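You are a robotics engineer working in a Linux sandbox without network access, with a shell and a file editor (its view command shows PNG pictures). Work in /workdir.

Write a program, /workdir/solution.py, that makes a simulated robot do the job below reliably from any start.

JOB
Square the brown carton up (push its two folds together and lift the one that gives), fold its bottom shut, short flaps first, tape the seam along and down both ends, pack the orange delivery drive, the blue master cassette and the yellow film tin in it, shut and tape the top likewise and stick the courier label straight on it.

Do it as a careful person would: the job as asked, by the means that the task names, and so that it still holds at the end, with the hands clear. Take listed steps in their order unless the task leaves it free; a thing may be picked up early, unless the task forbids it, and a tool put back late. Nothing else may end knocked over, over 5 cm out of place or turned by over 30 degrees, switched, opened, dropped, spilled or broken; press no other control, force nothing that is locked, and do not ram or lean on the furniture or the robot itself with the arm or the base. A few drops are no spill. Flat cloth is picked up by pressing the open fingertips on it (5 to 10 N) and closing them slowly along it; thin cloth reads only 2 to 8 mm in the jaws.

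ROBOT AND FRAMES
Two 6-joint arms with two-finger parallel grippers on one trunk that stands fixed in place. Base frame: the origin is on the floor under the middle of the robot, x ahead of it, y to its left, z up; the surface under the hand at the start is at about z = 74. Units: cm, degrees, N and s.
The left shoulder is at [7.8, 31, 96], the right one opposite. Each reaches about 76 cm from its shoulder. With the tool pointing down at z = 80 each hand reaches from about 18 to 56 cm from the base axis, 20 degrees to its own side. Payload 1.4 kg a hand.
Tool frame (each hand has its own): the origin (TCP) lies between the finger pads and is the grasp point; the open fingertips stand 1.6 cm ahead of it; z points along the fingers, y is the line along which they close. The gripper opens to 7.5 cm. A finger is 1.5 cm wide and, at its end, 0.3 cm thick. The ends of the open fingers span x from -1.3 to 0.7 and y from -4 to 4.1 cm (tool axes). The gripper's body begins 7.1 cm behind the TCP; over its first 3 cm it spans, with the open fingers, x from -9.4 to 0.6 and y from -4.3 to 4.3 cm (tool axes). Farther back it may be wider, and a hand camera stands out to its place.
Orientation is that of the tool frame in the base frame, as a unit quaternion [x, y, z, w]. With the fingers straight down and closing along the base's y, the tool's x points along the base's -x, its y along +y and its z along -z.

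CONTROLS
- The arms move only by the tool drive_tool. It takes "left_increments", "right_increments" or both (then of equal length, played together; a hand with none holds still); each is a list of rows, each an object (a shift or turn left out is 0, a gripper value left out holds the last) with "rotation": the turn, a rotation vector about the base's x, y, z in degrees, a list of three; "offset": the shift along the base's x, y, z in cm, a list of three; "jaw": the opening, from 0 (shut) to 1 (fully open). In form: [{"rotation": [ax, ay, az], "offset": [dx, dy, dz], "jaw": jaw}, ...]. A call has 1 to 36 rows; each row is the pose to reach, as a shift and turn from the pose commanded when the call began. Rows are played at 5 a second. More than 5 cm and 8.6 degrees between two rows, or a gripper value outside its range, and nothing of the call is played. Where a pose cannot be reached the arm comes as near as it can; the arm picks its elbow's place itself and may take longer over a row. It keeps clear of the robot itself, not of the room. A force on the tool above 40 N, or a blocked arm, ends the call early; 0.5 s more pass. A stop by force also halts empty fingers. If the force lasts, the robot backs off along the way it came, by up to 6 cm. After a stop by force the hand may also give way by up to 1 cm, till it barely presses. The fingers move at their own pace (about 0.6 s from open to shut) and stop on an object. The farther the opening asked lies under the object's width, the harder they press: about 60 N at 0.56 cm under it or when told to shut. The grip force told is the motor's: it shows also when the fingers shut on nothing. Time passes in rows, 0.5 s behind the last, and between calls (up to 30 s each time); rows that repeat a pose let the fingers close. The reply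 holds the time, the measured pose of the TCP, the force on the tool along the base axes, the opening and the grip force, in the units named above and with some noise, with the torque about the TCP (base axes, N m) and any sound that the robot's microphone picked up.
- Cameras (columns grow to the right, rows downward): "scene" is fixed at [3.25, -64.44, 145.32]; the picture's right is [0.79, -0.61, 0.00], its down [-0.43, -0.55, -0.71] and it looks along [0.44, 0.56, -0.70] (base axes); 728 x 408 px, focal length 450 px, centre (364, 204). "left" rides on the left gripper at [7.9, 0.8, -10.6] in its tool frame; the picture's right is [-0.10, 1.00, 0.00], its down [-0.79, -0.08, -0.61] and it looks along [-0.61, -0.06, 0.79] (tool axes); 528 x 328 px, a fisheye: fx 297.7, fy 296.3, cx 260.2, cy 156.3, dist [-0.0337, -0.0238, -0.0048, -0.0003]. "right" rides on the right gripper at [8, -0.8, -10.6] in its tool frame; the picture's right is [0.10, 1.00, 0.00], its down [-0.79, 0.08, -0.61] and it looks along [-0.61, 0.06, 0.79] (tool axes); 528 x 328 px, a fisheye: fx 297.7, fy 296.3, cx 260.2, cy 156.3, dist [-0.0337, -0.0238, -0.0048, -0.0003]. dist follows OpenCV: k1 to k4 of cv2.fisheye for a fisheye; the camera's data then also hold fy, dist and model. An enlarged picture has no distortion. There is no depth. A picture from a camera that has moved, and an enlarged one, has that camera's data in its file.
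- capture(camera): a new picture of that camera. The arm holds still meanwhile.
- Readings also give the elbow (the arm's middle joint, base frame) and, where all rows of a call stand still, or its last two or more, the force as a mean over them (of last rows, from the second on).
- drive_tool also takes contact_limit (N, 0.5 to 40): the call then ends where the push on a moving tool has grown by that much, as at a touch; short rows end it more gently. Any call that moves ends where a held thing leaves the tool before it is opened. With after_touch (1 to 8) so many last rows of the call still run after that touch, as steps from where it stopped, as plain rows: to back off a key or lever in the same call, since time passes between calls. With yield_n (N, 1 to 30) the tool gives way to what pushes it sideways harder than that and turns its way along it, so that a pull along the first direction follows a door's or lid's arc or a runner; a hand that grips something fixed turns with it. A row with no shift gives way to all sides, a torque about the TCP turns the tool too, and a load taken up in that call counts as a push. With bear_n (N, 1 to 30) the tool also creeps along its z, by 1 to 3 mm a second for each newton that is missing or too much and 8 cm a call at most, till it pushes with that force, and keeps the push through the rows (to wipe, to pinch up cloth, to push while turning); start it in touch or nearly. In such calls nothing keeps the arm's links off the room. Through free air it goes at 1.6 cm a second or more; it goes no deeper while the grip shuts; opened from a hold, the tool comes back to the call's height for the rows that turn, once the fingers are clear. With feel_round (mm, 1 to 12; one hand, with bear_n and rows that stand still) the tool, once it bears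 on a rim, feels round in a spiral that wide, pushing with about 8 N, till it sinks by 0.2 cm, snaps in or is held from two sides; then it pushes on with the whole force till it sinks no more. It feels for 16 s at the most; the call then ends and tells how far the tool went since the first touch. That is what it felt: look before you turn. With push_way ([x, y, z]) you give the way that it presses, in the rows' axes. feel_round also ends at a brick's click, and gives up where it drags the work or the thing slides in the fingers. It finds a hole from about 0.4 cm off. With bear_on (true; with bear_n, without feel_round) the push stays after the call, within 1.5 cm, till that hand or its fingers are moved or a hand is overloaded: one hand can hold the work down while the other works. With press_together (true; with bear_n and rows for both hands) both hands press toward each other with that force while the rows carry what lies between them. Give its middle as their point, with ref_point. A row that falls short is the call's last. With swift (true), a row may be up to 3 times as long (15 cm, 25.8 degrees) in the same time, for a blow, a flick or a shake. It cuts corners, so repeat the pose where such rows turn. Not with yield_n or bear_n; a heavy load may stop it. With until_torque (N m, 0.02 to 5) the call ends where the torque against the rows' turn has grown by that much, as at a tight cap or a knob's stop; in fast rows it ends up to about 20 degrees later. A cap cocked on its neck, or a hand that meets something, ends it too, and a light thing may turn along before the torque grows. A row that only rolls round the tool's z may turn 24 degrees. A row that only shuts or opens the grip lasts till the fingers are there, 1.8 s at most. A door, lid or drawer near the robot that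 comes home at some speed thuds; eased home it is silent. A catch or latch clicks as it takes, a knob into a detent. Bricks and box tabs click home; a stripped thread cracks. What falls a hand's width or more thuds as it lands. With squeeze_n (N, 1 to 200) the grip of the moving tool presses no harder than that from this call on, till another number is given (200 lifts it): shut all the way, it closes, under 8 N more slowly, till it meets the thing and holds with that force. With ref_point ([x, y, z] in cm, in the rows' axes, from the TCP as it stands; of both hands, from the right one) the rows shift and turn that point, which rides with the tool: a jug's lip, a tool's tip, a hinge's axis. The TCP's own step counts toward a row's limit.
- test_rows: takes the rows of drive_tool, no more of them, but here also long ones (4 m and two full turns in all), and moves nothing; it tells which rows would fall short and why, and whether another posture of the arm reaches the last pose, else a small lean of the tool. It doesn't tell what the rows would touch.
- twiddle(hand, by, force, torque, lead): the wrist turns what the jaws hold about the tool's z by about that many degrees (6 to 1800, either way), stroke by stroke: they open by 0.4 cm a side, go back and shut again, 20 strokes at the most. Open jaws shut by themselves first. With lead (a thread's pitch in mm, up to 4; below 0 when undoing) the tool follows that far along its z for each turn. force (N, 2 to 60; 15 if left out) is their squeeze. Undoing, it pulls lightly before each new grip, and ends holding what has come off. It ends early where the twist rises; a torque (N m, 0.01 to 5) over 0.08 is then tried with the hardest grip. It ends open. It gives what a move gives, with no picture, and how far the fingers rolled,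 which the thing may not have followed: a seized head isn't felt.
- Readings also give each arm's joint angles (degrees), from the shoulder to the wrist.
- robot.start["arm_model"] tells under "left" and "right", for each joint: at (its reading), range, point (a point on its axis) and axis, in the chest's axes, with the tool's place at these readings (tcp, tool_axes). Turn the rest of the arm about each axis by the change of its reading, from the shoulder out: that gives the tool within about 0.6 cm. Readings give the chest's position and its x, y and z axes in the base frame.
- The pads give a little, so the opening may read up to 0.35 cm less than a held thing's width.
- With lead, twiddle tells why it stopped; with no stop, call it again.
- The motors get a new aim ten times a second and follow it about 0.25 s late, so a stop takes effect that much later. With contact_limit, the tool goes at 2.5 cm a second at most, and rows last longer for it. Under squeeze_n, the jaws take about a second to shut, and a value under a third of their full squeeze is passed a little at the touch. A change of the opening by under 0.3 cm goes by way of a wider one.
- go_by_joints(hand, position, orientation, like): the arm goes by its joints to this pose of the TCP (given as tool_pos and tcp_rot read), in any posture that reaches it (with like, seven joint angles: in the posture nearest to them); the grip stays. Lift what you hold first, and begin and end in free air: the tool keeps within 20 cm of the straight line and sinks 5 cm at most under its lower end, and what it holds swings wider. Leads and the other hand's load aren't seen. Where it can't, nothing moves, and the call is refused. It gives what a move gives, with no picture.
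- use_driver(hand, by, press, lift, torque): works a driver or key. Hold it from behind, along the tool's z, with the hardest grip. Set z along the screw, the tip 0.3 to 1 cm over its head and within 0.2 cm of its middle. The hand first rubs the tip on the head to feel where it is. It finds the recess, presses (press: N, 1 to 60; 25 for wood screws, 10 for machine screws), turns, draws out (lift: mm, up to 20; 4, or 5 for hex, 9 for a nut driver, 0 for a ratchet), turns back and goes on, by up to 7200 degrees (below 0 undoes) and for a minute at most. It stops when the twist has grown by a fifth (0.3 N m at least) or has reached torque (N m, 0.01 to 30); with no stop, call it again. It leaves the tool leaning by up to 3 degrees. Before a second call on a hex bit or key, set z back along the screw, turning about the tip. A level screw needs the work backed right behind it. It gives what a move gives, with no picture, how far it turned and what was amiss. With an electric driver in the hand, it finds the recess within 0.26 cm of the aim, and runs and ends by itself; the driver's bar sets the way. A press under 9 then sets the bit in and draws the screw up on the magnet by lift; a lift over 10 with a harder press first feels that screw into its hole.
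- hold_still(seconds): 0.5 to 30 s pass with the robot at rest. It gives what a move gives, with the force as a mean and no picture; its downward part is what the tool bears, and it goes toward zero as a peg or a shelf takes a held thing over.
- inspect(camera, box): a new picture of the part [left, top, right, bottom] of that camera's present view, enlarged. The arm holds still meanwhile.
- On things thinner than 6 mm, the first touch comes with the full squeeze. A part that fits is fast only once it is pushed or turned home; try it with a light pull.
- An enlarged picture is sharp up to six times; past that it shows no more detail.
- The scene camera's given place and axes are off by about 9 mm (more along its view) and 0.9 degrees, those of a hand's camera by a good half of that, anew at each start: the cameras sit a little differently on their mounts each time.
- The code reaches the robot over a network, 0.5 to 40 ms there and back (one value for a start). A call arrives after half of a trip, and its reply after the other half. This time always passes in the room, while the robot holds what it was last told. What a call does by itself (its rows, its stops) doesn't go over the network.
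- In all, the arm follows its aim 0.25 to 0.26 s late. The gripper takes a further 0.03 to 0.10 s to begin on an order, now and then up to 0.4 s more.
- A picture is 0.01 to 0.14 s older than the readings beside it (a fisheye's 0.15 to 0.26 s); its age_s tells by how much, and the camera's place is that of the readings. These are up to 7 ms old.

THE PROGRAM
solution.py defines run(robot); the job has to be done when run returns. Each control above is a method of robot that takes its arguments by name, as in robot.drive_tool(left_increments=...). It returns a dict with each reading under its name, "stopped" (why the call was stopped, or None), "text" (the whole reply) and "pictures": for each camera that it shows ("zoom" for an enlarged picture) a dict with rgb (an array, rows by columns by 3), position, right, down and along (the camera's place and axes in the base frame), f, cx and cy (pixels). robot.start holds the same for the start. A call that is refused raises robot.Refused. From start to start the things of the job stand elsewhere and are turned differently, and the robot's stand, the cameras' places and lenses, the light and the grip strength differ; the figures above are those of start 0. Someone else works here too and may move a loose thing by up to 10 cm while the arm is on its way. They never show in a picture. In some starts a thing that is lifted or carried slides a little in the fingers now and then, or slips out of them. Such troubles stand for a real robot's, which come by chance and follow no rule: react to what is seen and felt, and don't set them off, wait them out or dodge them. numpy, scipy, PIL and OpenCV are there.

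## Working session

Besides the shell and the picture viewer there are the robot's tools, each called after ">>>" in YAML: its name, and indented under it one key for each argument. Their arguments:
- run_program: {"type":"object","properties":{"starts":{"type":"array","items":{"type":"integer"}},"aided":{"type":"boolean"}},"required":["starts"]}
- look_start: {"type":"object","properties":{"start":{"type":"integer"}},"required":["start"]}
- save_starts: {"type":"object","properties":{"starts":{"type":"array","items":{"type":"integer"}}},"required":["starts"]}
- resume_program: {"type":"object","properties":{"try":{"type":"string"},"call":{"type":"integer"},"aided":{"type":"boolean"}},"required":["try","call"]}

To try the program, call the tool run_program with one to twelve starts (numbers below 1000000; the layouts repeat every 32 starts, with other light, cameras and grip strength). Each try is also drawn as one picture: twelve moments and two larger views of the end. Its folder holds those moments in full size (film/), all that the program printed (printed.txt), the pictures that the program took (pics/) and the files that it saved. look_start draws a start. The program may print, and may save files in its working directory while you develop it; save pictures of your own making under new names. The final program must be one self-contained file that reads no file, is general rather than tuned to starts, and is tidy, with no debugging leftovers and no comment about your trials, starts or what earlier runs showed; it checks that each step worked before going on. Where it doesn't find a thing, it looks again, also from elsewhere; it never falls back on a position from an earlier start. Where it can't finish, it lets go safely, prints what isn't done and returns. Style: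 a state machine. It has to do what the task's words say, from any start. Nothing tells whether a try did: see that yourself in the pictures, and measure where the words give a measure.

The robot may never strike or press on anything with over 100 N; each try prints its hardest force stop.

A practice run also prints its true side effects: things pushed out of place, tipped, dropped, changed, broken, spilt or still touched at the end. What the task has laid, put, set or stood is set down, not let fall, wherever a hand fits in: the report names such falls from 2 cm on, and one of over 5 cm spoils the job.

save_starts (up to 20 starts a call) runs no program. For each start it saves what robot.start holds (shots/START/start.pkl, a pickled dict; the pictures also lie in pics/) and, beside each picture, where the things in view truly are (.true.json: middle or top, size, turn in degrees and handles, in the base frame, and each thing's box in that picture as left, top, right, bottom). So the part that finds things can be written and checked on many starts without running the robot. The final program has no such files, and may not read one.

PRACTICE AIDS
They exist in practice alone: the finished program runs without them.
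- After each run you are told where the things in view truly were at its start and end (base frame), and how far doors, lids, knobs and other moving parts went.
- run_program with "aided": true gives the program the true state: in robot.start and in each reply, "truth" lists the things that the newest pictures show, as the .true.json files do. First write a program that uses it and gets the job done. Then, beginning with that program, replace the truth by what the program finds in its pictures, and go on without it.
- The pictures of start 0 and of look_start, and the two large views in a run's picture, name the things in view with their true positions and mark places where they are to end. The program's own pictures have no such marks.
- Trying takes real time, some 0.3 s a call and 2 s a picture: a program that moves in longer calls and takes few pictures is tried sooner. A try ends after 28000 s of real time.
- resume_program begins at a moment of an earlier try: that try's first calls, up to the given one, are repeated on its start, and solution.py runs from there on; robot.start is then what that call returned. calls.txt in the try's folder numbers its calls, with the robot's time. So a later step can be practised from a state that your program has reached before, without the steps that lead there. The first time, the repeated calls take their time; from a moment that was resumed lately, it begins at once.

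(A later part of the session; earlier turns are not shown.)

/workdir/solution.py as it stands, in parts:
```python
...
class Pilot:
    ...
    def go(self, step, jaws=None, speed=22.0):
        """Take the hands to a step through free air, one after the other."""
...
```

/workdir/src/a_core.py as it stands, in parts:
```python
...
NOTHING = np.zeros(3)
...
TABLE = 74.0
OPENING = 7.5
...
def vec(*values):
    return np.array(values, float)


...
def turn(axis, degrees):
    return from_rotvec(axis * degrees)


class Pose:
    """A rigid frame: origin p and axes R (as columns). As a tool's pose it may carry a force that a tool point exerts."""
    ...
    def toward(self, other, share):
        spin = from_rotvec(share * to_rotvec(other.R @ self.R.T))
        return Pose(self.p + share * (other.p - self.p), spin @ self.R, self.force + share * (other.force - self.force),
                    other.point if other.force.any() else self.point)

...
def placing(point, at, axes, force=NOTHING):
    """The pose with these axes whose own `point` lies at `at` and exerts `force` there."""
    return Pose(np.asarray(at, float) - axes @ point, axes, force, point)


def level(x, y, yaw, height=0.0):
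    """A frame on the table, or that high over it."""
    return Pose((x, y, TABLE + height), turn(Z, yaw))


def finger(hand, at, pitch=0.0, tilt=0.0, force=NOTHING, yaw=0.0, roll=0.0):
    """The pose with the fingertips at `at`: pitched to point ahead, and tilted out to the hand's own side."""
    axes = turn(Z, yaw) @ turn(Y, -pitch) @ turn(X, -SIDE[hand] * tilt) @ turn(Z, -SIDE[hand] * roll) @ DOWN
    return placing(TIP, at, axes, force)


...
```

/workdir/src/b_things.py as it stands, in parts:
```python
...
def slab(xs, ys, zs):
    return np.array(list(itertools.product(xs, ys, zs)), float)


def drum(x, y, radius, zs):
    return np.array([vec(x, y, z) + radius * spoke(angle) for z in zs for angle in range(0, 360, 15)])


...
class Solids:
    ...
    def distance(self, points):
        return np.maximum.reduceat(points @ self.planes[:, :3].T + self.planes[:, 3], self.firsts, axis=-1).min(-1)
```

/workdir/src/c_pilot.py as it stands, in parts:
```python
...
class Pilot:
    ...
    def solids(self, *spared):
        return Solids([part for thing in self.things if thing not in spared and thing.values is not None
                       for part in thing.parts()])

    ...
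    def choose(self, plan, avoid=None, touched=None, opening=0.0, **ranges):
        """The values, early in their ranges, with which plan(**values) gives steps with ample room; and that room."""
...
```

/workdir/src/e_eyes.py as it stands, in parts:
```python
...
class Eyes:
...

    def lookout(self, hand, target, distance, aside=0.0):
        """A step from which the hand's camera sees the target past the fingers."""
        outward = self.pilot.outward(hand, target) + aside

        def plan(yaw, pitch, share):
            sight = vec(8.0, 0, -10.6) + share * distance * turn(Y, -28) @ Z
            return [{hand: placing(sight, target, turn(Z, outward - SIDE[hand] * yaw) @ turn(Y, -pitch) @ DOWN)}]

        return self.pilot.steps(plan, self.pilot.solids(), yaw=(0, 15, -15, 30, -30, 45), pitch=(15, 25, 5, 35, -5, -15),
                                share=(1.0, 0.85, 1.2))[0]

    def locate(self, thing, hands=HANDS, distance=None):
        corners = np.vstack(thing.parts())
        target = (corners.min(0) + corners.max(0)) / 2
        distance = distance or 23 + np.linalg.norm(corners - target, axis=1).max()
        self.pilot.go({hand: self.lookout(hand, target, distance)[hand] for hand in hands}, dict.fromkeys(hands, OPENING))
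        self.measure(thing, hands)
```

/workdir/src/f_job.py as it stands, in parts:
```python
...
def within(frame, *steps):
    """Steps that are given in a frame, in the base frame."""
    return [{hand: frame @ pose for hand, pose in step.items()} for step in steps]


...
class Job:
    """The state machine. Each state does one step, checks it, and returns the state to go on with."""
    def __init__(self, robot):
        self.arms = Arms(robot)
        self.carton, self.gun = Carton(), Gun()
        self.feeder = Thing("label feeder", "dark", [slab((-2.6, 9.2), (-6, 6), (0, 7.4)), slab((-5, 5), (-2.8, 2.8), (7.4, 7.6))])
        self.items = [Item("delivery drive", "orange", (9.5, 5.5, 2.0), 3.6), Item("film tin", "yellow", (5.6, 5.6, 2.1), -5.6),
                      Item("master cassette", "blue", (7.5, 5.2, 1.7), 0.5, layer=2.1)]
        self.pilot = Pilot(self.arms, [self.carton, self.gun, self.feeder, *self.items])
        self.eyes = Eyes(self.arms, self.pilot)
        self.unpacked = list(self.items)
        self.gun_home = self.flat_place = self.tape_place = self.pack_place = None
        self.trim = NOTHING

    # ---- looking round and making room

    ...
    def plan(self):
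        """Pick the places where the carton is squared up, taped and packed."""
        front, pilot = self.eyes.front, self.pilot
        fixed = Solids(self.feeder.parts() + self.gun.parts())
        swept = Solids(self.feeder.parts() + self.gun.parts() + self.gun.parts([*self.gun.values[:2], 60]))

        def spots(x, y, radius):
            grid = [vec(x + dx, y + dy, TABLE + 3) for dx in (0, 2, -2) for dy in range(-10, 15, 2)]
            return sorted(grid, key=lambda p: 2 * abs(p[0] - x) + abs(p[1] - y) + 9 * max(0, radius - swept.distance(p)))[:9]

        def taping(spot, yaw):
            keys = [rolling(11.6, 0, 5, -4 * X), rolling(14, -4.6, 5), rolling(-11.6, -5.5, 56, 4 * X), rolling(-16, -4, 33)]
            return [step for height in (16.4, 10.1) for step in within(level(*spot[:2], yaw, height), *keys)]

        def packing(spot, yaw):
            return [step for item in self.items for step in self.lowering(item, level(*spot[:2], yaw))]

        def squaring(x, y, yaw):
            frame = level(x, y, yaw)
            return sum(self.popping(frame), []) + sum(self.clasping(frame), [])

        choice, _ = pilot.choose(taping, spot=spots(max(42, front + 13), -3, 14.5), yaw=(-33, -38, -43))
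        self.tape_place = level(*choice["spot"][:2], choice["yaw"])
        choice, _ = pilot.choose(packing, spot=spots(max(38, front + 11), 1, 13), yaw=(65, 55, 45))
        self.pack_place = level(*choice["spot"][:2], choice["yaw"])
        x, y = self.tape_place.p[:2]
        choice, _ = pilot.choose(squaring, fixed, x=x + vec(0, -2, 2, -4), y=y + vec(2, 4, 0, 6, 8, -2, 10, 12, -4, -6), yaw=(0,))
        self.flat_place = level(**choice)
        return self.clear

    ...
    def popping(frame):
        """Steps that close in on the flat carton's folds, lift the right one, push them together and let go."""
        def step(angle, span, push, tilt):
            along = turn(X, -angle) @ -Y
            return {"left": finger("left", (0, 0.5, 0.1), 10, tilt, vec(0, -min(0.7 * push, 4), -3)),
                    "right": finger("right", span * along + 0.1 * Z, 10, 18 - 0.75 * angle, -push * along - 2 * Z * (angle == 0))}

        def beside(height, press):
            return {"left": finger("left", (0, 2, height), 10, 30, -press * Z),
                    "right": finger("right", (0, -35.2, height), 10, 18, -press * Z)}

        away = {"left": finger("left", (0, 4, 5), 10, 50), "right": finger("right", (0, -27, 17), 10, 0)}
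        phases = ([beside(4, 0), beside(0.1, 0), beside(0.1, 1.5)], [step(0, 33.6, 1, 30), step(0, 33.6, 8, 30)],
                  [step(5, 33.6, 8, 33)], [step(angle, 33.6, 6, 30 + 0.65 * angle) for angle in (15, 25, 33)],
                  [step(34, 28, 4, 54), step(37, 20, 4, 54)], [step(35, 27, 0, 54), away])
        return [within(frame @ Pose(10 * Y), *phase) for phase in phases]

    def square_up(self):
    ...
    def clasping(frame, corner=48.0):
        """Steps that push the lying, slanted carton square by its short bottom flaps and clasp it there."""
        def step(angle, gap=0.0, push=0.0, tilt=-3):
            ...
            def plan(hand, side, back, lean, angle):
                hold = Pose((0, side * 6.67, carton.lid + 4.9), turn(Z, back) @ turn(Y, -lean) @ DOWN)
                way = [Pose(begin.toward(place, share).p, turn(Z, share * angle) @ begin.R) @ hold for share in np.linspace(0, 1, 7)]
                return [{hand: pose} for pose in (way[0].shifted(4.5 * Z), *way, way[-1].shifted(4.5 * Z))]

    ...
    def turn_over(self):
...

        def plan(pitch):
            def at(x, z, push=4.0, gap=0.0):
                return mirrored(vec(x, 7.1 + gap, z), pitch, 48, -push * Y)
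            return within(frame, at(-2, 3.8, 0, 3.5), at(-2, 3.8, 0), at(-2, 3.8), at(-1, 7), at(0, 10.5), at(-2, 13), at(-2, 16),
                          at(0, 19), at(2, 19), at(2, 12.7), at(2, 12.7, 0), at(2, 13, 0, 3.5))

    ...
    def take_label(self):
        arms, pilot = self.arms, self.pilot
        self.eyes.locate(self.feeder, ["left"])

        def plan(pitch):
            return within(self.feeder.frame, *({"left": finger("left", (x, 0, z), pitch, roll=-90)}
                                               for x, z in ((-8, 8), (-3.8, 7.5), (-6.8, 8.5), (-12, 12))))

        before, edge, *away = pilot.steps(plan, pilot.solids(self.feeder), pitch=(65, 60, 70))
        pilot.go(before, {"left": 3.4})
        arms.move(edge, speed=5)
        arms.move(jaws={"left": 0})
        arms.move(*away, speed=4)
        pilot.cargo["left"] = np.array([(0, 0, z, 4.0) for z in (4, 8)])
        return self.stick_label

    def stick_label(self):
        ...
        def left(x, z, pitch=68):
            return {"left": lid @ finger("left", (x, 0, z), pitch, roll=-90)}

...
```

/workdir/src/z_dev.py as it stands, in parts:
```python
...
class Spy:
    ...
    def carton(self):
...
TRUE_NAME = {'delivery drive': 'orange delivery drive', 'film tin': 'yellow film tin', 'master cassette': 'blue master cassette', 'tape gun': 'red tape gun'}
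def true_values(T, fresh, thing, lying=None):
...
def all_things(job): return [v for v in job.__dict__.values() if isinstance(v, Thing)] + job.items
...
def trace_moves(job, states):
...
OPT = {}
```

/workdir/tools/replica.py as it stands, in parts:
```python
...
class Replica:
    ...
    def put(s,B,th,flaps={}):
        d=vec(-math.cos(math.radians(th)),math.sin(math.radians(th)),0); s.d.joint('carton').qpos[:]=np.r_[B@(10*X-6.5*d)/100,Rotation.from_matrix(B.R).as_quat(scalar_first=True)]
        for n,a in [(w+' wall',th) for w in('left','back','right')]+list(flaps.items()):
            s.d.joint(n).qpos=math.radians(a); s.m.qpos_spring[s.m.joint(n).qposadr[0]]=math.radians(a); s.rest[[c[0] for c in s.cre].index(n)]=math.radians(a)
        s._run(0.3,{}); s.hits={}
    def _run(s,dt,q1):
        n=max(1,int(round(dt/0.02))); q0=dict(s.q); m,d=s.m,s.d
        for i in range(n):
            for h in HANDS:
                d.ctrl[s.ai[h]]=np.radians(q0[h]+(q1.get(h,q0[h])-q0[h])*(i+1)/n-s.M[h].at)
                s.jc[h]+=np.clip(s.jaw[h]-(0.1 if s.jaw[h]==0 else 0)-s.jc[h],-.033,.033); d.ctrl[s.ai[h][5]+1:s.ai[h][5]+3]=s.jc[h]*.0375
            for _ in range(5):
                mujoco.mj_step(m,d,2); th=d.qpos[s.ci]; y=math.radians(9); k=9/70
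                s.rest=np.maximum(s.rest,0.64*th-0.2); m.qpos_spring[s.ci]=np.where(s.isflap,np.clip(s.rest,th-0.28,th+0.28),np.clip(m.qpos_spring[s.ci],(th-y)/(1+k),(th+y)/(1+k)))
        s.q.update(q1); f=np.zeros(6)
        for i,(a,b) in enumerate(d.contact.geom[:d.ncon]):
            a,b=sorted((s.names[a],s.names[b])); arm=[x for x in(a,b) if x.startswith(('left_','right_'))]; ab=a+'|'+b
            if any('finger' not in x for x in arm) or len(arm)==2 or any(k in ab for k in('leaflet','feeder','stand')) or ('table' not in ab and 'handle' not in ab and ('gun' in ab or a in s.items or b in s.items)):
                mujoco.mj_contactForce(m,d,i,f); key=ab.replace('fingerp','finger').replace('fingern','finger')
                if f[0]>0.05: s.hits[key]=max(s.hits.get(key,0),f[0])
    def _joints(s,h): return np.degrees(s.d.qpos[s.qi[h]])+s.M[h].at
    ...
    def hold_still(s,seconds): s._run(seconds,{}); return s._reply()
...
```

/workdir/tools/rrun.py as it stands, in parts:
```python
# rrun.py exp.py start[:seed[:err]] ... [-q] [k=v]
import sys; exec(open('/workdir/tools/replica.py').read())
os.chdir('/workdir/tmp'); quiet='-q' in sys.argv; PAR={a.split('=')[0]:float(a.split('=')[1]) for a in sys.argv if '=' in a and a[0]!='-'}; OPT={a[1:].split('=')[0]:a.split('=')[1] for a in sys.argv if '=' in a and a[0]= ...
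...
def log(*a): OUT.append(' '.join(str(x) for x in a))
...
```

```bash
cd /workdir && python3 - <<'E'
import re
p='tools/replica.py'; s=open(p).read()
s=s.replace("if f[0]>0.05: s.hits[key]","if f[0]>0.05 and not ((a in s.items or b in s.items) and ('finger' in ab or 'bottom flap' in ab or (a in s.items and b in s.items) or f[0]<2)) and 'roller' not in ab: s.hits[key]")
open(p,'w').write(s)
p='src/f_job.py'; s=open(p).read()
a=s.index("        def spots(x, y, radius):"); b=s.index("        def taping(spot, yaw):")
s=s[:a]+'''        def spots(x, y, outline, solids):
            grid = [vec(x + dx, y + dy, TABLE) for dx in (0, 2, -2, -4) for dy in range(-10, 15, 2)]
            return sorted(grid, key=lambda p: 2 * abs(p[0] - x) + abs(p[1] - y) - 9 * min(0, solids.distance(p + outline).min()))[:9]

'''+s[b:]
a=s.index("        def squaring(x, y, yaw):"); b=s.index("        return self.clear")
s=s[:a]+'''        def squaring(spot):
            return sum(self.popping(Pose(spot)) + self.clasping(Pose(spot)), [])

        choice, _ = pilot.choose(taping, spot=spots(max(42, front + 13), -3, drum(0, 0, 14.5, (3, 7.5)), swept), yaw=(-33, -38, -43))
        self.tape_place = level(*choice["spot"][:2], choice["yaw"])
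        choice, _ = pilot.choose(packing, spot=spots(max(38, front + 11), 1, drum(0, 0, 13, (3, 7.5)), swept), yaw=(65, 55, 45))
        self.pack_place = level(*choice["spot"][:2], choice["yaw"])
        x, y = self.tape_place.p[:2]
        outline = slab(range(-13, 14, 2), range(-26, 13, 2), (3, 7.5))
        self.flat_place = Pose(pilot.choose(squaring, fixed, spot=spots(x, y + 2, outline, fixed))[0]["spot"])
'''+s[b:]
a=s.index("        def plan(pitch):\n            return within(self.feeder.frame"); b=s.index("        pilot.go(before, {\"left\": 3.4})")
s=s[:a]+'''        def plan(pitch, tilt):
            return within(self.feeder.frame, *({"left": finger("left", (x, 0, z), pitch, tilt, roll=-90)}
                                               for x, z in ((-8, 8), (-3.8, 7.5), (-6.8, 9), (-11, 14))))

        choice, _ = pilot.choose(plan, pilot.solids(self.feeder), None, 3.4, pitch=(65, 60, 55), tilt=(10, 20, 30, 40, 0))
        before, edge, *away = plan(**choice)
        self.label_tilt = choice["tilt"]
'''+s[b:]
s=s.replace('lid @ finger("left", (x, 0, z), pitch, roll=-90)','lid @ finger("left", (x, 0, z), pitch, self.label_tilt, roll=-90)')
s=s.replace("        self.trim = NOTHING\n\n    # ---- looking","        self.trim, self.label_tilt = NOTHING, 0\n\n    # ---- looking")
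open(p,'w').write(s)
p='src/e_eyes.py'; s=open(p).read()
s=s.replace("def lookout(self, hand, target, distance, aside=0.0):","def lookout(self, hand, target, distance, beside):").replace(" + aside\n","\n")
s=s.replace("return [{hand: placing(","return [{**beside, hand: placing(").replace("self.pilot.solids(), yaw=","self.pilot.solids(), None, OPENING, yaw=")
s=s.replace("        self.pilot.go({hand: self.lookout(hand, target, distance)[hand] for hand in hands}, dict.fromkeys(hands, OPENING))\n","        step = {}\n        for hand in hands:\n            step = self.lookout(hand, target, distance, step)\n        self.pilot.go(step, dict.fromkeys(hands, OPENING))\n")
open(p,'w').write(s)
E
time python3 tools/rrun.py exp/r1.py 2 -t=roll -u=tape 2>&1 | cut -c1-150 | sed 's/ box.*//' 
```

```text
== 2 mu 1.15 tor 0.001 fr 1.15 crease 1.02 mass 0.07 mut 0.425
#0 t0 == survey cpu0 R[6.8,19.4,-5.9] F-0,0,0 w7.5| 
#0 t0 == plan cpu0 R[6.8,19.4,-5.9] F-0,0,0 w7.5| 
  flat 42.0,-1.0 tape 42.0,-3.0 -33 pack 38.0,7.0 55
#9 t13 == clear cpu2 R[6.8,19.4,-5.9] F-0,0,0 w7.5| 
   ['32,31', '50,31', '42,32']
#16 t29 == lay_out cpu2 
#25 t49 == square_up cpu3 
  #28 HIT feeder|front top flap 1.3
  #29 HIT feeder|front top flap 0.3, feeder|left top flap 0.5
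#33 t73 == stand_up cpu3 L[15.5,10.1,11.7] F-0,-0,-0 w7.5| R[-5.3,10.7,10.3] F-0,0,0 w7.5| 
#43 t89 == short_flaps cpu2 L[15.6,11.3,11.3] F0,-0,0 w7.5| R[-4.8,10.8,10.0] F-0,-0,-0 w7.5| 
#59 t117 == long_flaps cpu3 L[-5.4,0.2,0.3] F0,0,-22 w3.6| R[-0.1,-9.7,6.0] F-0,-2,1 w-0.1| 
  ROOM -1.3 take_gun.plan {'yaw': 3.0, 'nearer': 0}
#71 t137 == take_gun cpu2 L[-5.4,0.2,0.3] F0,0,-22 w3.6| true 42.9,-36.2,-3.9 a92| 
#73 t143 roll L[-5.4,0.2,0.3] F0,0,-22 w3.6| R[14.2,0.5,-4.1] F-0.1,-0.1,-0.6 w2.1| true 14.1,0.7,-4.0 a6| 
#74 t144 roll L[-5.4,0.2,0.3] F0,0,-22 w3.6| R[13.9,0.3,-4.2] F-0.3,0.0,-1.1 w2.1| true 13.8,0.6,-4.2 a5| 
#75 t145 roll L[-5.4,0.2,0.3] F0,0,-22 w3.6| R[11.7,-0.1,-4.7] F-1.0,0.1,-0.8 w2.1| true 11.6,0.2,-4.7 a5| 
#76 t145 roll L[-5.4,0.2,0.3] F0,0,-22 w3.6| R[11.7,-0.1,-4.7] F-3.5,0.2,-0.8 w2.1| true 11.6,0.2,-4.7 a5| 
#77 t146 roll L[-5.4,0.2,0.3] F0,0,-22 w3.6| R[11.7,-0.1,-3.3] F-3.5,0.2,-0.7 w2.1| true 11.6,0.2,-3.2 a5| 
#78 t147 roll L[-5.4,0.2,0.3] F0,0,-22 w3.6| R[11.7,0.1,-1.5] F-3.5,0.5,-1.4 w2.1| true 11.6,0.3,-1.4 a5| 
#79 t148 roll L[-5.4,0.2,0.3] F0,0,-22 w3.6| R[11.6,0.2,-0.1] F-3.4,0.5,-1.9 w2.1| true 11.5,0.5,-0.1 a5| 
#80 t149 roll L[-5.4,0.2,0.3] F0,0,-22 w3.6| R[11.1,0.3,0.5] F-0.9,0.3,-2.2 w2.1| true 11.1,0.6,0.6 a4| 
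#81 t150 roll L[-5.4,0.2,0.3] F0,0,-22 w3.6| R[10.6,0.1,1.5] F-0.1,-0.2,-1.0 w2.1| true 10.5,0.4,1.5 a7| 
#82 t151 roll L[-5.4,0.2,0.3] F0,0,-22 w3.6| R[10.3,-0.3,1.2] F-0.6,0.0,-2.5 w2.1| true 10.2,-0.1,1.2 a8| 
#83 t152 roll L[-5.4,0.2,0.3] F0,0,-22 w3.6| R[10.2,-0.3,1.2] F-1.3,0.3,-6.2 w2.1| true 10.2,-0.1,1.2 a11| 
#84 t153 roll L[-5.4,0.2,0.3] F0,0,-22 w3.6| R[5.9,0.2,1.2] F-0.8,0.3,-6.6 w2.1| true 5.8,0.4,1.3 a8| 
#85 t154 roll L[-5.4,0.2,0.3] F0,0,-22 w3.6| R[4.7,0.1,1.2] F-0.6,0.1,-6.3 w2.1| true 4.6,0.4,1.3 a9| 
#88 t159 roll L[0.1,17.2,7.1] F0,-0,-0 w3.6| R[2.8,0.2,1.5] F-0.4,-0.1,-5.8 w2.1| true 2.7,0.4,1.5 a13| 
#89 t160 roll L[0.1,17.1,7.1] F0,-0,-0 w3.6| R[1.0,0.1,1.5] F-0.5,-0.2,-5.9 w2.1| true 0.9,0.3,1.5 a17| 
#90 t162 roll L[0.1,17.1,7.0] F0,-0,-0 w3.6| R[-1.1,0.1,1.5] F-0.4,-0.2,-5.9 w2.1| true -1.1,0.3,1.5 a22| 
#91 t163 roll L[0.1,17.1,7.0] F0,-0,-0 w3.6| R[-3.0,0.2,1.5] F-0.5,-0.2,-5.8 w2.1| true -3.1,0.3,1.5 a27| 
#92 t164 roll L[0.1,17.1,7.0] F0,-0,-0 w3.6| R[-5.3,-0.1,1.5] F0.3,0.5,-6.7 w2.1| true -5.3,0.1,1.5 a33| 
#93 t166 roll L[0.1,17.0,7.0] F0,-0,-0 w3.6| R[-7.1,0.2,1.5] F0.3,0.5,-5.8 w2.1| true -7.2,0.3,1.5 a41| 
#94 t167 roll L[0.1,17.1,7.0] F0,-0,-0 w3.6| R[-9.0,0.3,1.5] F-0.2,0.1,-5.5 w2.1| true -9.1,0.4,1.5 a49| 
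#96 t172 roll L[2.7,2.5,0.4] F1,-1,-19 w-0.1| R[-9.9,0.1,1.7] F-0.3,-0.2,-0.3 w2.1| true -10.0,0.2,1.6 a53| 
#97 t173 roll L[2.7,2.5,0.4] F1,-1,-19 w-0.1| R[-12.5,0.1,1.5] F-0.7,-0.7,-0.3 w2.1| true -12.6,0.2,1.5 a56| 
#98 t174 roll L[2.7,2.5,0.4] F1,-1,-19 w-0.1| R[-12.9,0.2,-0.8] F-0.3,-0.1,-0.7 w2.1| true -13.0,0.3,-0.8 a55| 
#99 t175 roll L[2.7,2.5,0.4] F1,-1,-19 w-0.1| R[-11.6,-0.4,-0.7] F4.5,1.2,-1.8 w2.1| true -11.7,-0.3,-0.7 a57| 
#100 t176 roll L[2.7,2.5,0.4] F1,-1,-19 w-0.1| R[-15.8,2.0,-2.1] F-0.1,-0.2,-0.9 w2.1| true -15.9,2.1,-2.2 a51| 
#101 t176 roll L[2.7,2.5,0.4] F1,-1,-19 w-0.1| R[-13.8,0.4,-2.3] F0.2,0.2,-0.7 w2.1| true -13.9,0.5,-2.3 a55| 
#102 t177 roll L[2.7,2.5,0.4] F1,-1,-19 w-0.1| R[-11.6,-0.3,-2.3] F2.3,0.9,-1.4 w2.1| true -11.7,-0.2,-2.4 a57| 
#103 t178 roll L[2.7,2.5,0.4] F1,-1,-19 w-0.1| R[-11.6,0.2,-2.4] F2.4,1.1,-1.6 w2.1| true -11.7,0.3,-2.4 a56| 
#104 t179 roll L[2.7,2.5,0.4] F1,-1,-19 w-0.1| R[-11.6,0.3,-3.2] F2.3,1.1,-1.9 w2.1| true -11.7,0.4,-3.2 a56| 
#105 t180 roll L[2.7,2.5,0.4] F1,-1,-19 w-0.1| R[-11.6,0.3,-4.3] F2.1,0.8,-1.6 w2.1| true -11.7,0.4,-4.3 a56| 
#106 t180 roll L[2.7,2.5,0.4] F1,-1,-19 w-0.1| R[-11.6,0.4,-5.3] F2.0,0.8,-1.5 w2.1| true -11.7,0.4,-5.3 a56| 
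  #107 HIT gun_nose|left wall 1.3
#107 t181 roll L[2.7,2.5,0.4] F1,-1,-19 w-0.1| R[-11.8,0.5,-5.4] F1.0,0.2,-1.5 w2.1| true -11.9,0.6,-5.4 a48| 
  #108 HIT gun_nose|left wall 2.2
#108 t183 roll L[2.7,2.5,0.4] F1,-1,-19 w-0.1| R[-12.0,0.5,-5.3] F1.7,0.1,-1.5 w2.1| true -12.1,0.6,-5.3 a42| 
  #109 HIT gun_nose|left wall 3.0
#109 t183 roll L[2.7,2.5,0.4] F1,-1,-19 w-0.1| R[-12.1,0.6,-5.2] F2.2,0.1,-1.7 w2.1| true -12.2,0.6,-5.2 a37| 
  #110 HIT gun_nose|left wall 3.4
#110 t184 roll L[2.7,2.5,0.4] F1,-1,-19 w-0.1| R[-12.2,0.6,-5.2] F2.4,-0.2,-1.7 w2.1| true -12.3,0.7,-5.2 a32| 
#112 t188 == taped cpu7 L[3.0,4.0,5.0] F-0,-0,0 w-0.1| R[-15.9,0.7,-3.3] F0.0,0.0,-1.0 w2.1| true -16.0,0.7,-3.3 a35| 
#121 t210 == lay_gun_down cpu3 L[-14.4,2.6,9.8] F-0,0,0 w7.5| R[-6.2,-16.1,7.0] F0,0,-0 w7.5| 
#126 t227 == turn_over cpu3 L[-15.6,2.8,15.9] F0,0,0 w7.5| R[-7.5,-16.0,13.3] F0,0,-0 w7.5| 
  #144 HIT front top flap|left_j5 1.9
  #145 HIT front top flap|left_j5 2.0
  #146 HIT front top flap|left_j5 0.7
#148 t270 == pack cpu6 L[-0.1,15.3,16.0] F-0,-0,-0 w7.5| R[-17.5,2.2,13.0] F-0,-0,1 w7.5| 
   ['3.1,-2.0,-3.3 t6']
  #157 HIT front top flap|left_j5 1.6, left_cam|right top flap 2.0
  #158 HIT front top flap|left_j5 1.6, left_cam|right top flap 2.0
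  #159 HIT front top flap|left_j5 0.5
#161 t296 == pack cpu4 L[-0.0,14.6,16.0] F0,-0,-0 w7.5| R[-17.5,1.8,13.0] F-0,-0,1 w7.5| 
   ['3.1,-2.0,-3.3 t6', '-5.7,-1.8,-3.2 t3']
#174 t320 == pack cpu3 L[-0.1,14.6,16.0] F-0,-0,0 w7.5| R[-17.5,1.8,13.0] F-0,-0,1 w7.5| 
   ['3.1,-2.0,-3.3 t6', '-5.7,-1.8,-3.2 t3', '0.3,-0.3,-1.4 t3']
#184 t338 == short_flaps cpu4 L[-0.1,14.5,16.1] F0,-0,-2 w7.5| R[-17.1,1.9,13.1] F-0,0,0 w7.5| 
#200 t369 == long_flaps cpu6 L[-5.2,0.3,0.3] F-0,-0,-21 w3.6| R[0.1,-10.0,6.3] F-0,-2,1 w-0.1| 
#205 t379 == take_gun cpu2 L[-5.2,0.2,0.3] F-0,-0,-21 w3.6| true 42.5,-38.5,2.5 a92| 
#207 t385 roll L[-5.2,0.2,0.3] F-0,-0,-21 w3.6| R[14.4,0.3,-3.8] F-0.1,0.0,-0.8 w2.1| true 14.3,0.5,-3.7 a6| 
#208 t386 roll L[-5.2,0.2,0.3] F-0,-0,-21 w3.6| R[13.9,0.0,-4.1] F-0.2,0.2,-1.5 w2.1| true 13.9,0.3,-4.0 a5| 
#209 t387 roll L[-5.3,0.2,0.3] F-0,-0,-21 w3.6| R[11.7,-0.4,-4.7] F-1.0,-0.0,-0.7 w2.1| true 11.6,-0.1,-4.7 a5| 
#210 t388 roll L[-5.3,0.2,0.3] F-0,-0,-21 w3.6| R[11.7,-0.4,-4.7] F-3.5,-0.3,-0.1 w2.1| true 11.6,-0.1,-4.7 a5| 
#211 t389 roll L[-5.3,0.2,0.3] F-0,-0,-21 w3.6| R[11.7,-0.1,-3.1] F-3.5,-0.8,0.3 w2.1| true 11.6,0.2,-3.0 a5| 
#212 t390 roll L[-5.3,0.2,0.3] F-0,-0,-21 w3.6| R[11.7,-0.1,-1.7] F-3.5,-1.0,0.5 w2.1| true 11.6,0.2,-1.6 a5| 
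#213 t390 roll L[-5.3,0.2,0.3] F-0,-0,-21 w3.6| R[11.5,0.0,0.1] F-3.3,-0.8,-0.4 w2.1| true 11.4,0.3,0.2 a5| 
#214 t391 roll L[-5.3,0.2,0.3] F-0,-0,-21 w3.6| R[11.1,-0.2,0.5] F-0.8,-0.4,-1.1 w2.1| true 11.1,0.1,0.6 a4| 
#215 t392 roll L[-5.3,0.2,0.3] F-0,-0,-21 w3.6| R[10.8,-0.5,1.8] F-0.1,-0.0,-1.1 w2.1| true 10.7,-0.2,1.9 a7| 
#216 t393 roll L[-5.3,0.2,0.3] F-0,-0,-21 w3.6| R[9.9,-0.6,1.2] F-0.4,0.1,-2.5 w2.1| true 9.9,-0.3,1.3 a8| 
#217 t394 roll L[-5.3,0.2,0.3] F-0,-0,-21 w3.6| R[9.7,-0.5,1.2] F-0.7,0.4,-6.1 w2.1| true 9.6,-0.3,1.2 a10| 
#218 t395 roll L[-5.3,0.2,0.3] F-0,-0,-21 w3.6| R[6.8,-0.0,1.2] F-0.7,0.1,-5.6 w2.1| true 6.7,0.2,1.3 a9| 
#219 t396 roll L[-5.3,0.2,0.3] F-0,-0,-21 w3.6| R[4.8,-0.1,1.2] F-0.5,-0.1,-5.7 w2.1| true 4.8,0.1,1.3 a9| 
#222 t401 roll L[0.1,17.0,7.0] F0,-0,-0 w3.6| R[3.0,0.2,1.5] F-0.4,-0.1,-5.7 w2.1| true 3.0,0.4,1.5 a13| 
#223 t403 roll L[0.1,17.0,7.0] F0,-0,-0 w3.6| R[1.1,-0.0,1.5] F-0.5,-0.2,-6.1 w2.1| true 1.0,0.2,1.5 a18| 
#224 t404 roll L[0.1,17.0,7.0] F0,-0,-0 w3.6| R[-1.0,-0.0,1.4] F-0.5,-0.2,-6.2 w2.1| true -1.0,0.1,1.5 a22| 
#225 t405 roll L[0.1,17.0,6.9] F0,-0,-0 w3.6| R[-2.9,-0.0,1.4] F-0.6,-0.3,-6.1 w2.1| true -3.0,0.2,1.5 a28| 
#226 t407 roll L[0.1,16.9,6.9] F0,-0,-0 w3.6| R[-5.2,-0.2,1.4] F0.3,0.6,-7.1 w2.1| true -5.3,-0.0,1.5 a33| 
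#227 t408 roll L[0.1,17.0,6.9] F0,-0,-0 w3.6| R[-7.0,0.1,1.5] F0.2,0.5,-5.9 w2.1| true -7.1,0.3,1.5 a41| 
#228 t410 roll L[0.1,17.0,6.9] F0,-0,-0 w3.6| R[-8.8,0.0,1.5] F-0.6,-0.2,-5.6 w2.1| true -8.9,0.2,1.5 a49| 
#230 t414 roll L[2.8,2.6,0.4] F1,-1,-19 w-0.1| R[-9.8,-0.3,1.7] F-0.4,-0.2,-0.2 w2.1| true -9.9,-0.2,1.6 a53| 
#231 t415 roll L[2.8,2.6,0.4] F1,-1,-19 w-0.1| R[-12.5,-0.2,1.7] F-0.7,-0.6,-0.3 w2.1| true -12.5,-0.0,1.7 a56| 
#232 t416 roll L[2.8,2.6,0.4] F1,-1,-19 w-0.1| R[-12.9,-0.1,-0.7] F-0.4,-0.2,-0.7 w2.1| true -13.0,0.1,-0.7 a55| 
#233 t417 roll L[2.8,2.6,0.4] F1,-1,-19 w-0.1| R[-11.7,-0.8,-0.7] F4.2,0.9,-1.4 w2.1| true -11.8,-0.7,-0.8 a57| 
#234 t418 roll L[2.8,2.6,0.4] F1,-1,-19 w-0.1| R[-15.5,1.6,-1.7] F-0.0,-0.2,-1.0 w2.1| true -15.7,1.7,-1.7 a52| 
#235 t419 roll L[2.8,2.6,0.4] F1,-1,-19 w-0.1| R[-13.8,-0.0,-2.3] F0.2,0.2,-0.7 w2.1| true -13.9,0.1,-2.3 a55| 
#236 t420 roll L[2.8,2.6,0.4] F1,-1,-19 w-0.1| R[-11.7,-0.7,-2.4] F2.3,0.8,-1.2 w2.1| true -11.8,-0.5,-2.4 a57| 
#237 t421 roll L[2.8,2.6,0.4] F1,-1,-19 w-0.1| R[-11.7,-0.3,-2.4] F2.7,1.0,-1.3 w2.1| true -11.8,-0.1,-2.4 a56| 
  #238 HIT gun_nose|right wall 2.7
#238 t421 roll L[2.8,2.6,0.4] F1,-1,-19 w-0.1| R[-11.7,0.1,-2.6] F3.0,1.4,-2.4 w2.1| true -11.8,0.2,-2.6 a56| 
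  #239 HIT gun_nose|right wall 6.0
#239 t422 roll L[2.8,2.6,0.4] F1,-1,-19 w-0.1| R[-11.7,0.3,-2.7] F4.5,2.4,-4.8 w2.1| true -11.8,0.4,-2.7 a56| 
  #240 HIT gun_nose|right wall 7.8
#240 t423 roll L[2.8,2.6,0.4] F1,-1,-19 w-0.1| R[-11.8,0.4,-2.8] F5.7,3.0,-6.7 w2.1| true -11.8,0.5,-2.8 a57| 
  #241 HIT gun_nose|right wall 7.4
#241 t424 roll L[2.8,2.6,0.4] F1,-1,-18 w-0.1| R[-12.1,0.5,-4.9] F1.1,0.1,-1.6 w2.1| true -12.2,0.6,-5.0 a48| 
  #242 HIT gun_nose|right wall 2.6
#242 t425 roll L[2.8,2.6,0.4] F0,-1,-18 w-0.1| R[-12.2,0.5,-4.8] F2.3,-0.8,-1.8 w2.1| true -12.3,0.5,-4.8 a42| 
  #243 HIT gun_nose|right wall 3.5
#243 t426 roll L[2.8,2.6,0.4] F0,-1,-18 w-0.1| R[-12.3,0.3,-4.8] F3.2,-0.8,-2.6 w2.1| true -12.5,0.4,-4.8 a37| 
  #244 HIT gun_nose|right wall 4.0
#244 t427 roll L[2.8,2.6,0.4] F0,-1,-18 w-0.1| R[-12.4,-0.1,-5.1] F3.4,-0.7,-2.9 w2.1| true -12.6,0.1,-5.1 a32| 
  #245 HIT gun_nose|right wall 5.9
#246 t430 == taped cpu12 L[3.0,4.0,4.7] F-0,0,0 w-0.1| R[-15.9,0.5,-3.5] F0.1,0.1,-1.1 w2.1| true -16.0,0.6,-3.5 a35| 
#255 t452 == lay_gun_down cpu4 L[-13.4,2.3,11.7] F-0,0,-0 w7.5| R[-5.8,-15.1,9.1] F0,0,-0 w7.5| 
#260 t463 == take_label cpu2 L[-0.8,9.5,3.8] F-1,0,0 w-0.1| R[-5.8,-15.1,9.1] F-0,-0,0 w7.5| 
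  #262 HIT back top flap|left_body 5.1
  #263 HIT back top flap|left_body 4.4
  #264 HIT back top flap|left_body 4.3
  #265 HIT back top flap|left_body 2.0
  #266 HIT back top flap|left_body 5.6
#270 t485 == stick_label cpu3 L[-13.4,2.2,11.7] F-0,0,-0 w7.5| R[-6.0,-15.1,9.1] F-0,-0,-0 w7.5| 
#280 t501 == tidy cpu1 
! done t501 n280
real	1m16.620s
user	1m17.040s
sys	0m0.262s
```

```bash
cd /workdir && time python3 tools/rrun.py exp/r1.py 7 -t=square_up+ -u=square_up 2>&1 | cut -c1-170
```

```text
== 7 mu 1.15 tor 0.001 fr 1.15 crease 1.02 mass 0.07 mut 0.425
#0 t0 == survey cpu0 R[2.7,19.4,-6.5] F0,-0,0 w7.5|  box 39.8,-9.2,74.6 y11 r0 p90 th2
#0 t0 == plan cpu0 R[2.7,19.4,-6.5] F0,-0,0 w7.5|  box 39.8,-9.2,74.6 y11 r0 p90 th2
  flat 40.0,-1.0 tape 42.0,-3.0 -33 pack 38.0,7.0 55
#9 t10 == clear cpu2 R[2.7,19.4,-6.5] F0,-0,0 w7.5|  box 39.8,-9.2,74.6 y11 r0 p90 th2
   ['50,36', '42,34', '37,42']
#16 t23 == lay_out cpu2  box 40.2,-7.7,74.6 y-0 r0 p90 th2
#19 t28 squar L[18.5,-0.2,0.2] F-1,-1,0 w-0.1| R[-18.7,-0.3,0.2] F1,-1,0 w-0.1|  box 40.2,-7.7,74.6 y-0 r0 p90 th2
#20 t29 squar L[18.5,-0.3,0.1] F-1,-2,0 w-0.1| R[-18.8,-0.4,0.1] F0,-2,0 w-0.1|  box 40.2,-7.7,74.6 y-0 r0 p90 th2
#21 t30 squar L[18.5,-0.3,0.2] F-6,-8,1 w-0.1| R[-18.8,-0.4,0.1] F5,-5,1 w-0.1|  box 40.2,-7.7,74.6 y-0 r0 p90 th2
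#22 t31 squar L[16.8,-0.3,0.0] F-9,-8,1 w-0.1| R[-16.8,0.0,-0.0] F4,-2,-0 w-0.1|  box 40.2,-6.0,74.5 y-1 r0 p90 th2
#23 t33 squar L[16.8,-0.4,0.0] F-10,-9,1 w-0.1| R[-16.8,0.1,-0.0] F3,1,-0 w-0.1|  box 40.1,-5.9,75.9 y-1 r-4 p90 th3
#24 t34 squar L[16.8,-0.3,0.0] F-10,-12,2 w-0.1| R[-16.8,0.0,-0.1] F1,1,-0 w-0.1|  box 40.2,-5.5,78.6 y-1 r-14 p91 th2
#25 t36 squar L[16.8,-0.1,0.0] F-4,-7,0 w-0.1| R[-16.8,0.2,-0.1] F4,1,-0 w-0.1|  box 40.4,-5.7,81.1 y-1 r-23 p90 th2
#26 t37 squar L[16.8,-0.0,0.0] F-3,-7,0 w-0.1| R[-16.8,0.1,-0.1] F5,-0,0 w-0.1|  box 40.4,-4.7,83.2 y-1 r-32 p90 th2
#27 t39 squar L[16.7,-0.0,0.0] F-4,-8,1 w-0.1| R[-16.9,0.2,-0.0] F12,-0,0 w-0.1|  box 39.9,-4.7,82.5 y-4 r-29 p90 th2
#28 t41 squar L[16.7,-0.2,-0.4] F-2,-3,0 w-0.1| R[2.6,11.1,0.7] F-0,-0,-0 w-0.1|  box 39.6,-7.8,74.6 y-4 r0 p90 th2
#29 t42 squar L[16.7,-0.2,-0.4] F1,-3,0 w-0.1| R[-5.2,15.0,1.1] F-0,-0,-0 w-0.1|  box 39.6,-7.8,74.6 y-4 r0 p90 th2
#30 t44 squar L[20.3,4.3,-0.7] F2,1,-0 w-0.1| R[-10.4,16.4,1.2] F0,0,0 w-0.1|  box 39.6,-7.8,74.6 y-4 r0 p90 th2
! Trouble('the carton stayed flat') ['square_up:206']
real	0m7.120s
user	0m7.623s
sys	0m0.196s
```

```bash
cd /workdir && python3 - <<'E'
p='src/f_job.py'; s=open(p).read()
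s=s.replace("def step(angle, span, push, tilt):\n            along","def step(angle, span, push, tilt, under=0):\n            along")
s=s.replace("10, 18 - 0.75 * angle, -push","10, 18 + under - 0.75 * angle, -push")
s=s.replace("[step(34, 28, 4, 54), step(37, 20, 4, 54)], [step(35, 27, 0, 54), away])","[step(34, 28, 4, 54, U1), step(37, 20, 4, 54, U2)], [step(35, 27, 0, 54, U1), away])")
open(p,'w').write(s)
open('exp/r3.py','w').write('''U1,U2=float(OPT['a']),float(OPT['b'])
def main(s):
    job=Job(s); E=job.eyes; R=s._r; lay=R.lay; m=R.m
    def measure(thing,hands=None): thing.values=true_values(s.T,s.fresh,thing)
    for t in all_things(job): measure(t)
    E.front=lay['table'][0]; job.plan(); E.locate=measure
    for k,t in enumerate(job.items):
        b=m.body(TRUE_NAME[t.name]); R.d.qpos[m.jnt_qposadr[b.jntadr[0]]:][:2]=(.45,.5+.12*k)
    F=job.flat_place@Pose(R.rng.normal(0,.7,3)*(1,1,0),turn(Z,R.rng.normal(0,3)))
    R.put(F@Pose((0,-6.5,.6),np.array([Y,Z,X]).T),2); s.hold_still(seconds=.1)
    for t in all_things(job): measure(t)
    trace_moves(job,OPT.get('t','').split(','))
    job.square_up(); log('!ok%.0f'%job.carton.values[3])
''')
E
for ab in "0 0" "10 15" "15 25"; do set -- $ab; echo $ab; python3 tools/rrun.py exp/r3.py -a=$1 -b=$2 -q $(for i in 0 1 3 4 5 7 8 10; do echo $i:1:0.5 $i:2:0.5; done) | cut -c1-40 | tr '\n' ' '; echo; done
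```

```text
0 0
0:1:0.5 !ok80 0:2:0.5 ! Trouble('the carton stayed fla 1:1:0.5 ! Trouble('the carton stayed fla 1:2:0.5 ! Trouble('the carton stayed fla 3:1:0.5 !ok78 3:2:0.5 ! Trouble('the carton stayed fla 4:1:0.5 ROOM -1.3 plan.packing {'spot':  4:2:0.5 ROOM -1.3 plan.packing {'spot':  5:1:0.5 ! Trouble('the carton stayed fla 5:2:0.5 !ok80 7:1:0.5 ! Trouble('the carton stayed fla 7:2:0.5 ! Trouble('the carton stayed fla 8:1:0.5 ROOM -3.8 plan.packing {'spot':  8:2:0.5 ROOM -3.8 plan.packing {'spot':  10:1:0.5 ! Trouble('the carton stayed fl 10:2:0.5 !ok79 
10 15
0:1:0.5 !ok80 0:2:0.5 ! Trouble('the carton stayed fla 1:1:0.5 ! Trouble('the carton stayed fla 1:2:0.5 ! Trouble('the carton stayed fla 3:1:0.5 !ok77 3:2:0.5 ! Trouble('the carton stayed fla 4:1:0.5 ROOM -1.3 plan.packing {'spot':  4:2:0.5 ROOM -1.3 plan.packing {'spot':  5:1:0.5 !ok79 5:2:0.5 !ok80 7:1:0.5 ! Trouble('the carton stayed fla 7:2:0.5 ! Trouble('the carton stayed fla 8:1:0.5 ROOM -3.8 plan.packing {'spot':  8:2:0.5 ROOM -3.8 plan.packing {'spot':  10:1:0.5 ! Trouble('the carton stayed fl 10:2:0.5 !ok78 
15 25
0:1:0.5 !ok80 0:2:0.5 !ok78 1:1:0.5 ! Trouble('the carton stayed fla 1:2:0.5 ! Trouble('the carton stayed fla 3:1:0.5 !ok76 3:2:0.5 ! Trouble('the carton stayed fla 4:1:0.5 ROOM -1.3 plan.packing {'spot':  4:2:0.5 ROOM -1.3 plan.packing {'spot':  5:1:0.5 ! Trouble('the carton stayed fla 5:2:0.5 !ok79 7:1:0.5 ! Trouble('the carton stayed fla 7:2:0.5 ! Trouble('the carton stayed fla 8:1:0.5 ROOM -3.8 plan.packing {'spot':  8:2:0.5 ROOM -3.8 plan.packing {'spot':  10:1:0.5 !ok77 10:2:0.5 !ok78 
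```

```bash
cd /workdir && cat > exp/r4.py <<'E'
exec(open('/workdir/exp/r3.py').read())
_p=Job.popping
def popping(frame):
    ph=_p(frame); a,(b,c)=ph[3][-1],ph[4]
    mix=lambda a,b,t:{h:a[h].toward(b[h],t) for h in a}
    ph[4]=[b]+[mix(b,c,t) for t in (.25,.5,.75,1)]; return ph
Job.popping=staticmethod(popping)
E
python3 tools/rrun.py exp/r4.py -a=15 -b=25 1:1:0.5 7:2:0.5 10:2:0.5 -t=square_up+ | grep -v "^#[3-7] " | sed 's/ w-0.1//g; s/ squar//' | cut -c1-120
```

```text
== 1:1:0.5 mu 1.26 tor 0.00093 fr 1.28 crease 1.04 mass 0.07 mut 0.41
#8 t10 L[16.7,-0.2,0.0] F-10,-9,1| R[-16.6,0.5,-0.7] F3,-0,1|  box 43.1,-3.9,75.7 y-1 r-4 p90 th2
#9 t12 L[16.7,-0.1,0.4] F-6,-5,0| R[-14.2,8.2,-0.7] F1,-0,1|  box 43.2,-5.1,74.6 y-0 r0 p90 th2
#10 t13 L[16.6,-0.0,0.1] F-1,-2,-0| R[-10.8,13.2,-0.6] F1,0,1|  box 43.0,-6.5,74.6 y1 r0 p90 th2
#11 t14 L[16.7,-0.0,-0.0] F0,-2,-0| R[-8.5,17.3,-0.4] F0,-1,1|  box 43.0,-6.6,74.6 y1 r0 p90 th2
#12 t16 L[16.7,0.0,-0.0] F1,-2,0| R[-4.9,14.9,-0.5] F1,-1,1|  box 43.0,-6.6,74.6 y1 r0 p90 th2
#13 t17 L[16.7,0.0,-0.0] F1,-2,0| R[-3.2,14.5,-0.4] F2,-3,1|  box 43.0,-6.6,74.6 y1 r0 p90 th2
#14 t18 L[16.8,0.0,-0.0] F1,-2,0| R[-1.4,13.6,-0.4] F2,-3,1|  box 43.0,-6.6,74.6 y1 r0 p90 th2
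#15 t19 L[16.8,0.0,-0.0] F1,-2,0| R[0.3,12.6,-0.4] F2,-3,1|  box 43.0,-6.6,74.6 y1 r0 p90 th2
#16 t20 L[16.8,0.0,-0.0] F1,-3,0| R[2.0,11.6,-0.4] F2,-2,1|  box 43.0,-6.6,74.6 y1 r0 p90 th2
#17 t21 L[17.0,0.0,0.1] F2,-3,0| R[-5.0,14.8,-0.7] F0,0,1|  box 43.0,-6.6,74.6 y1 r0 p90 th2
#18 t22 L[21.0,4.3,0.4] F2,1,-0| R[-9.8,16.2,-0.7] F0,1,1|  box 43.0,-6.6,74.6 y1 r0 p90 th2
! Trouble('the carton stayed flat') []
== 7:2:0.5 mu 1.09 tor 0.000997 fr 1.32 crease 1.04 mass 0.07 mut 0.448
#8 t11 L[16.9,-0.3,-0.0] F-10,-10,1| R[-16.9,0.1,0.0] F3,2,-0|  box 38.2,-5.3,75.8 y-3 r-4 p90 th2
#9 t13 L[16.9,-0.2,-0.0] F-9,-12,2| R[-16.9,0.3,0.0] F1,2,-0|  box 38.4,-5.0,78.4 y-2 r-13 p90 th2
#10 t14 L[16.8,-0.2,-0.2] F-0,-1,-0| R[-10.6,13.3,0.4] F-0,1,-0|  box 38.1,-7.7,74.6 y-2 r0 p90 th2
#11 t15 L[16.8,-0.2,-0.4] F0,-1,0| R[-8.3,17.4,0.6] F-0,-1,-0|  box 38.1,-7.7,74.6 y-2 r0 p90 th2
#12 t17 L[16.9,-0.2,-0.4] F1,-2,0| R[-4.7,15.2,0.4] F1,-1,0|  box 38.1,-7.7,74.6 y-2 r0 p90 th2
#13 t18 L[17.0,-0.2,-0.4] F1,-2,0| R[-2.9,14.5,0.5] F1,-2,0|  box 38.1,-7.7,74.6 y-2 r0 p90 th2
#14 t19 L[17.0,-0.2,-0.4] F1,-2,0| R[-1.2,13.6,0.4] F1,-2,0|  box 38.1,-7.7,74.6 y-2 r0 p90 th2
#15 t20 L[17.0,-0.2,-0.4] F1,-2,0| R[0.6,12.7,0.4] F1,-2,0|  box 38.1,-7.7,74.6 y-2 r0 p90 th2
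#16 t21 L[17.0,-0.2,-0.4] F1,-2,0| R[2.3,11.7,0.3] F1,-1,0|  box 38.1,-7.7,74.6 y-2 r0 p90 th2
#17 t22 L[17.2,-0.2,-0.3] F2,-3,0| R[-4.6,14.7,0.0] F-1,2,-0|  box 38.1,-7.7,74.6 y-2 r0 p90 th2
#18 t23 L[21.0,4.3,-0.1] F2,1,-0| R[-9.5,16.1,0.1] F-0,2,-0|  box 38.1,-7.7,74.6 y-2 r0 p90 th2
! Trouble('the carton stayed flat') []
== 10:2:0.5 mu 1.21 tor 0.00109 fr 1.11 crease 1.05 mass 0.07 mut 0.389
#8 t11 L[16.8,-0.2,1.3] F-9,-8,1| R[-16.8,-0.0,-0.1] F3,1,0|  box 39.7,-9.1,75.8 y-4 r-4 p90 th2
#9 t12 L[16.8,-0.1,1.3] F-9,-10,1| R[-16.8,-0.0,-0.1] F1,1,-0|  box 40.0,-8.7,78.6 y-4 r-14 p90 th2
#10 t14 L[16.8,0.0,1.3] F-4,-7,0| R[-16.8,0.3,-0.1] F4,1,0|  box 40.1,-8.8,81.0 y-4 r-23 p90 th2
#11 t15 L[16.8,0.0,1.3] F-3,-7,-0| R[-16.8,0.3,-0.1] F5,-0,0|  box 40.2,-7.8,83.2 y-4 r-32 p89 th2
#12 t17 L[16.5,-1.7,1.3] F-6,-8,1 w-0.2| R[-16.4,2.1,-0.0] F13,-1,1|  box 39.6,-7.5,82.0 y-7 r-21 p90 th18
#13 t18 L[11.5,-6.5,1.3] F-4,-5,-0| R[-11.3,6.6,0.0] F3,-3,0|  box 40.6,-4.6,81.7 y-2 r-4 p89 th82
#14 t18 L[10.1,-6.7,1.3] F-4,-4,-0| R[-9.9,6.7,0.0] F3,-2,0|  box 40.7,-3.7,81.2 y-2 r-1 p89 th94
#15 t19 L[9.1,-6.2,1.2] F-4,-4,-0| R[-8.7,6.6,0.0] F2,-3,0|  box 40.8,-2.9,80.7 y-3 r-0 p90 th104
#16 t20 L[8.2,-5.8,1.1] F-4,-4,-0| R[-7.6,6.3,0.0] F2,-3,1|  box 40.9,-2.0,80.3 y-3 r0 p90 th114
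#17 t22 L[11.1,-6.3,1.0] F-0,-4,-0| R[-11.2,8.5,-0.3] F-1,1,-0|  box 40.7,-5.0,80.8 y-3 r-0 p90 th86
#18 t23 L[15.9,-1.7,0.7] F1,1,-0| R[-14.6,10.1,-0.4] F-0,2,-0|  box 40.6,-6.4,80.6 y-3 r-0 p90 th74
!ok74
```

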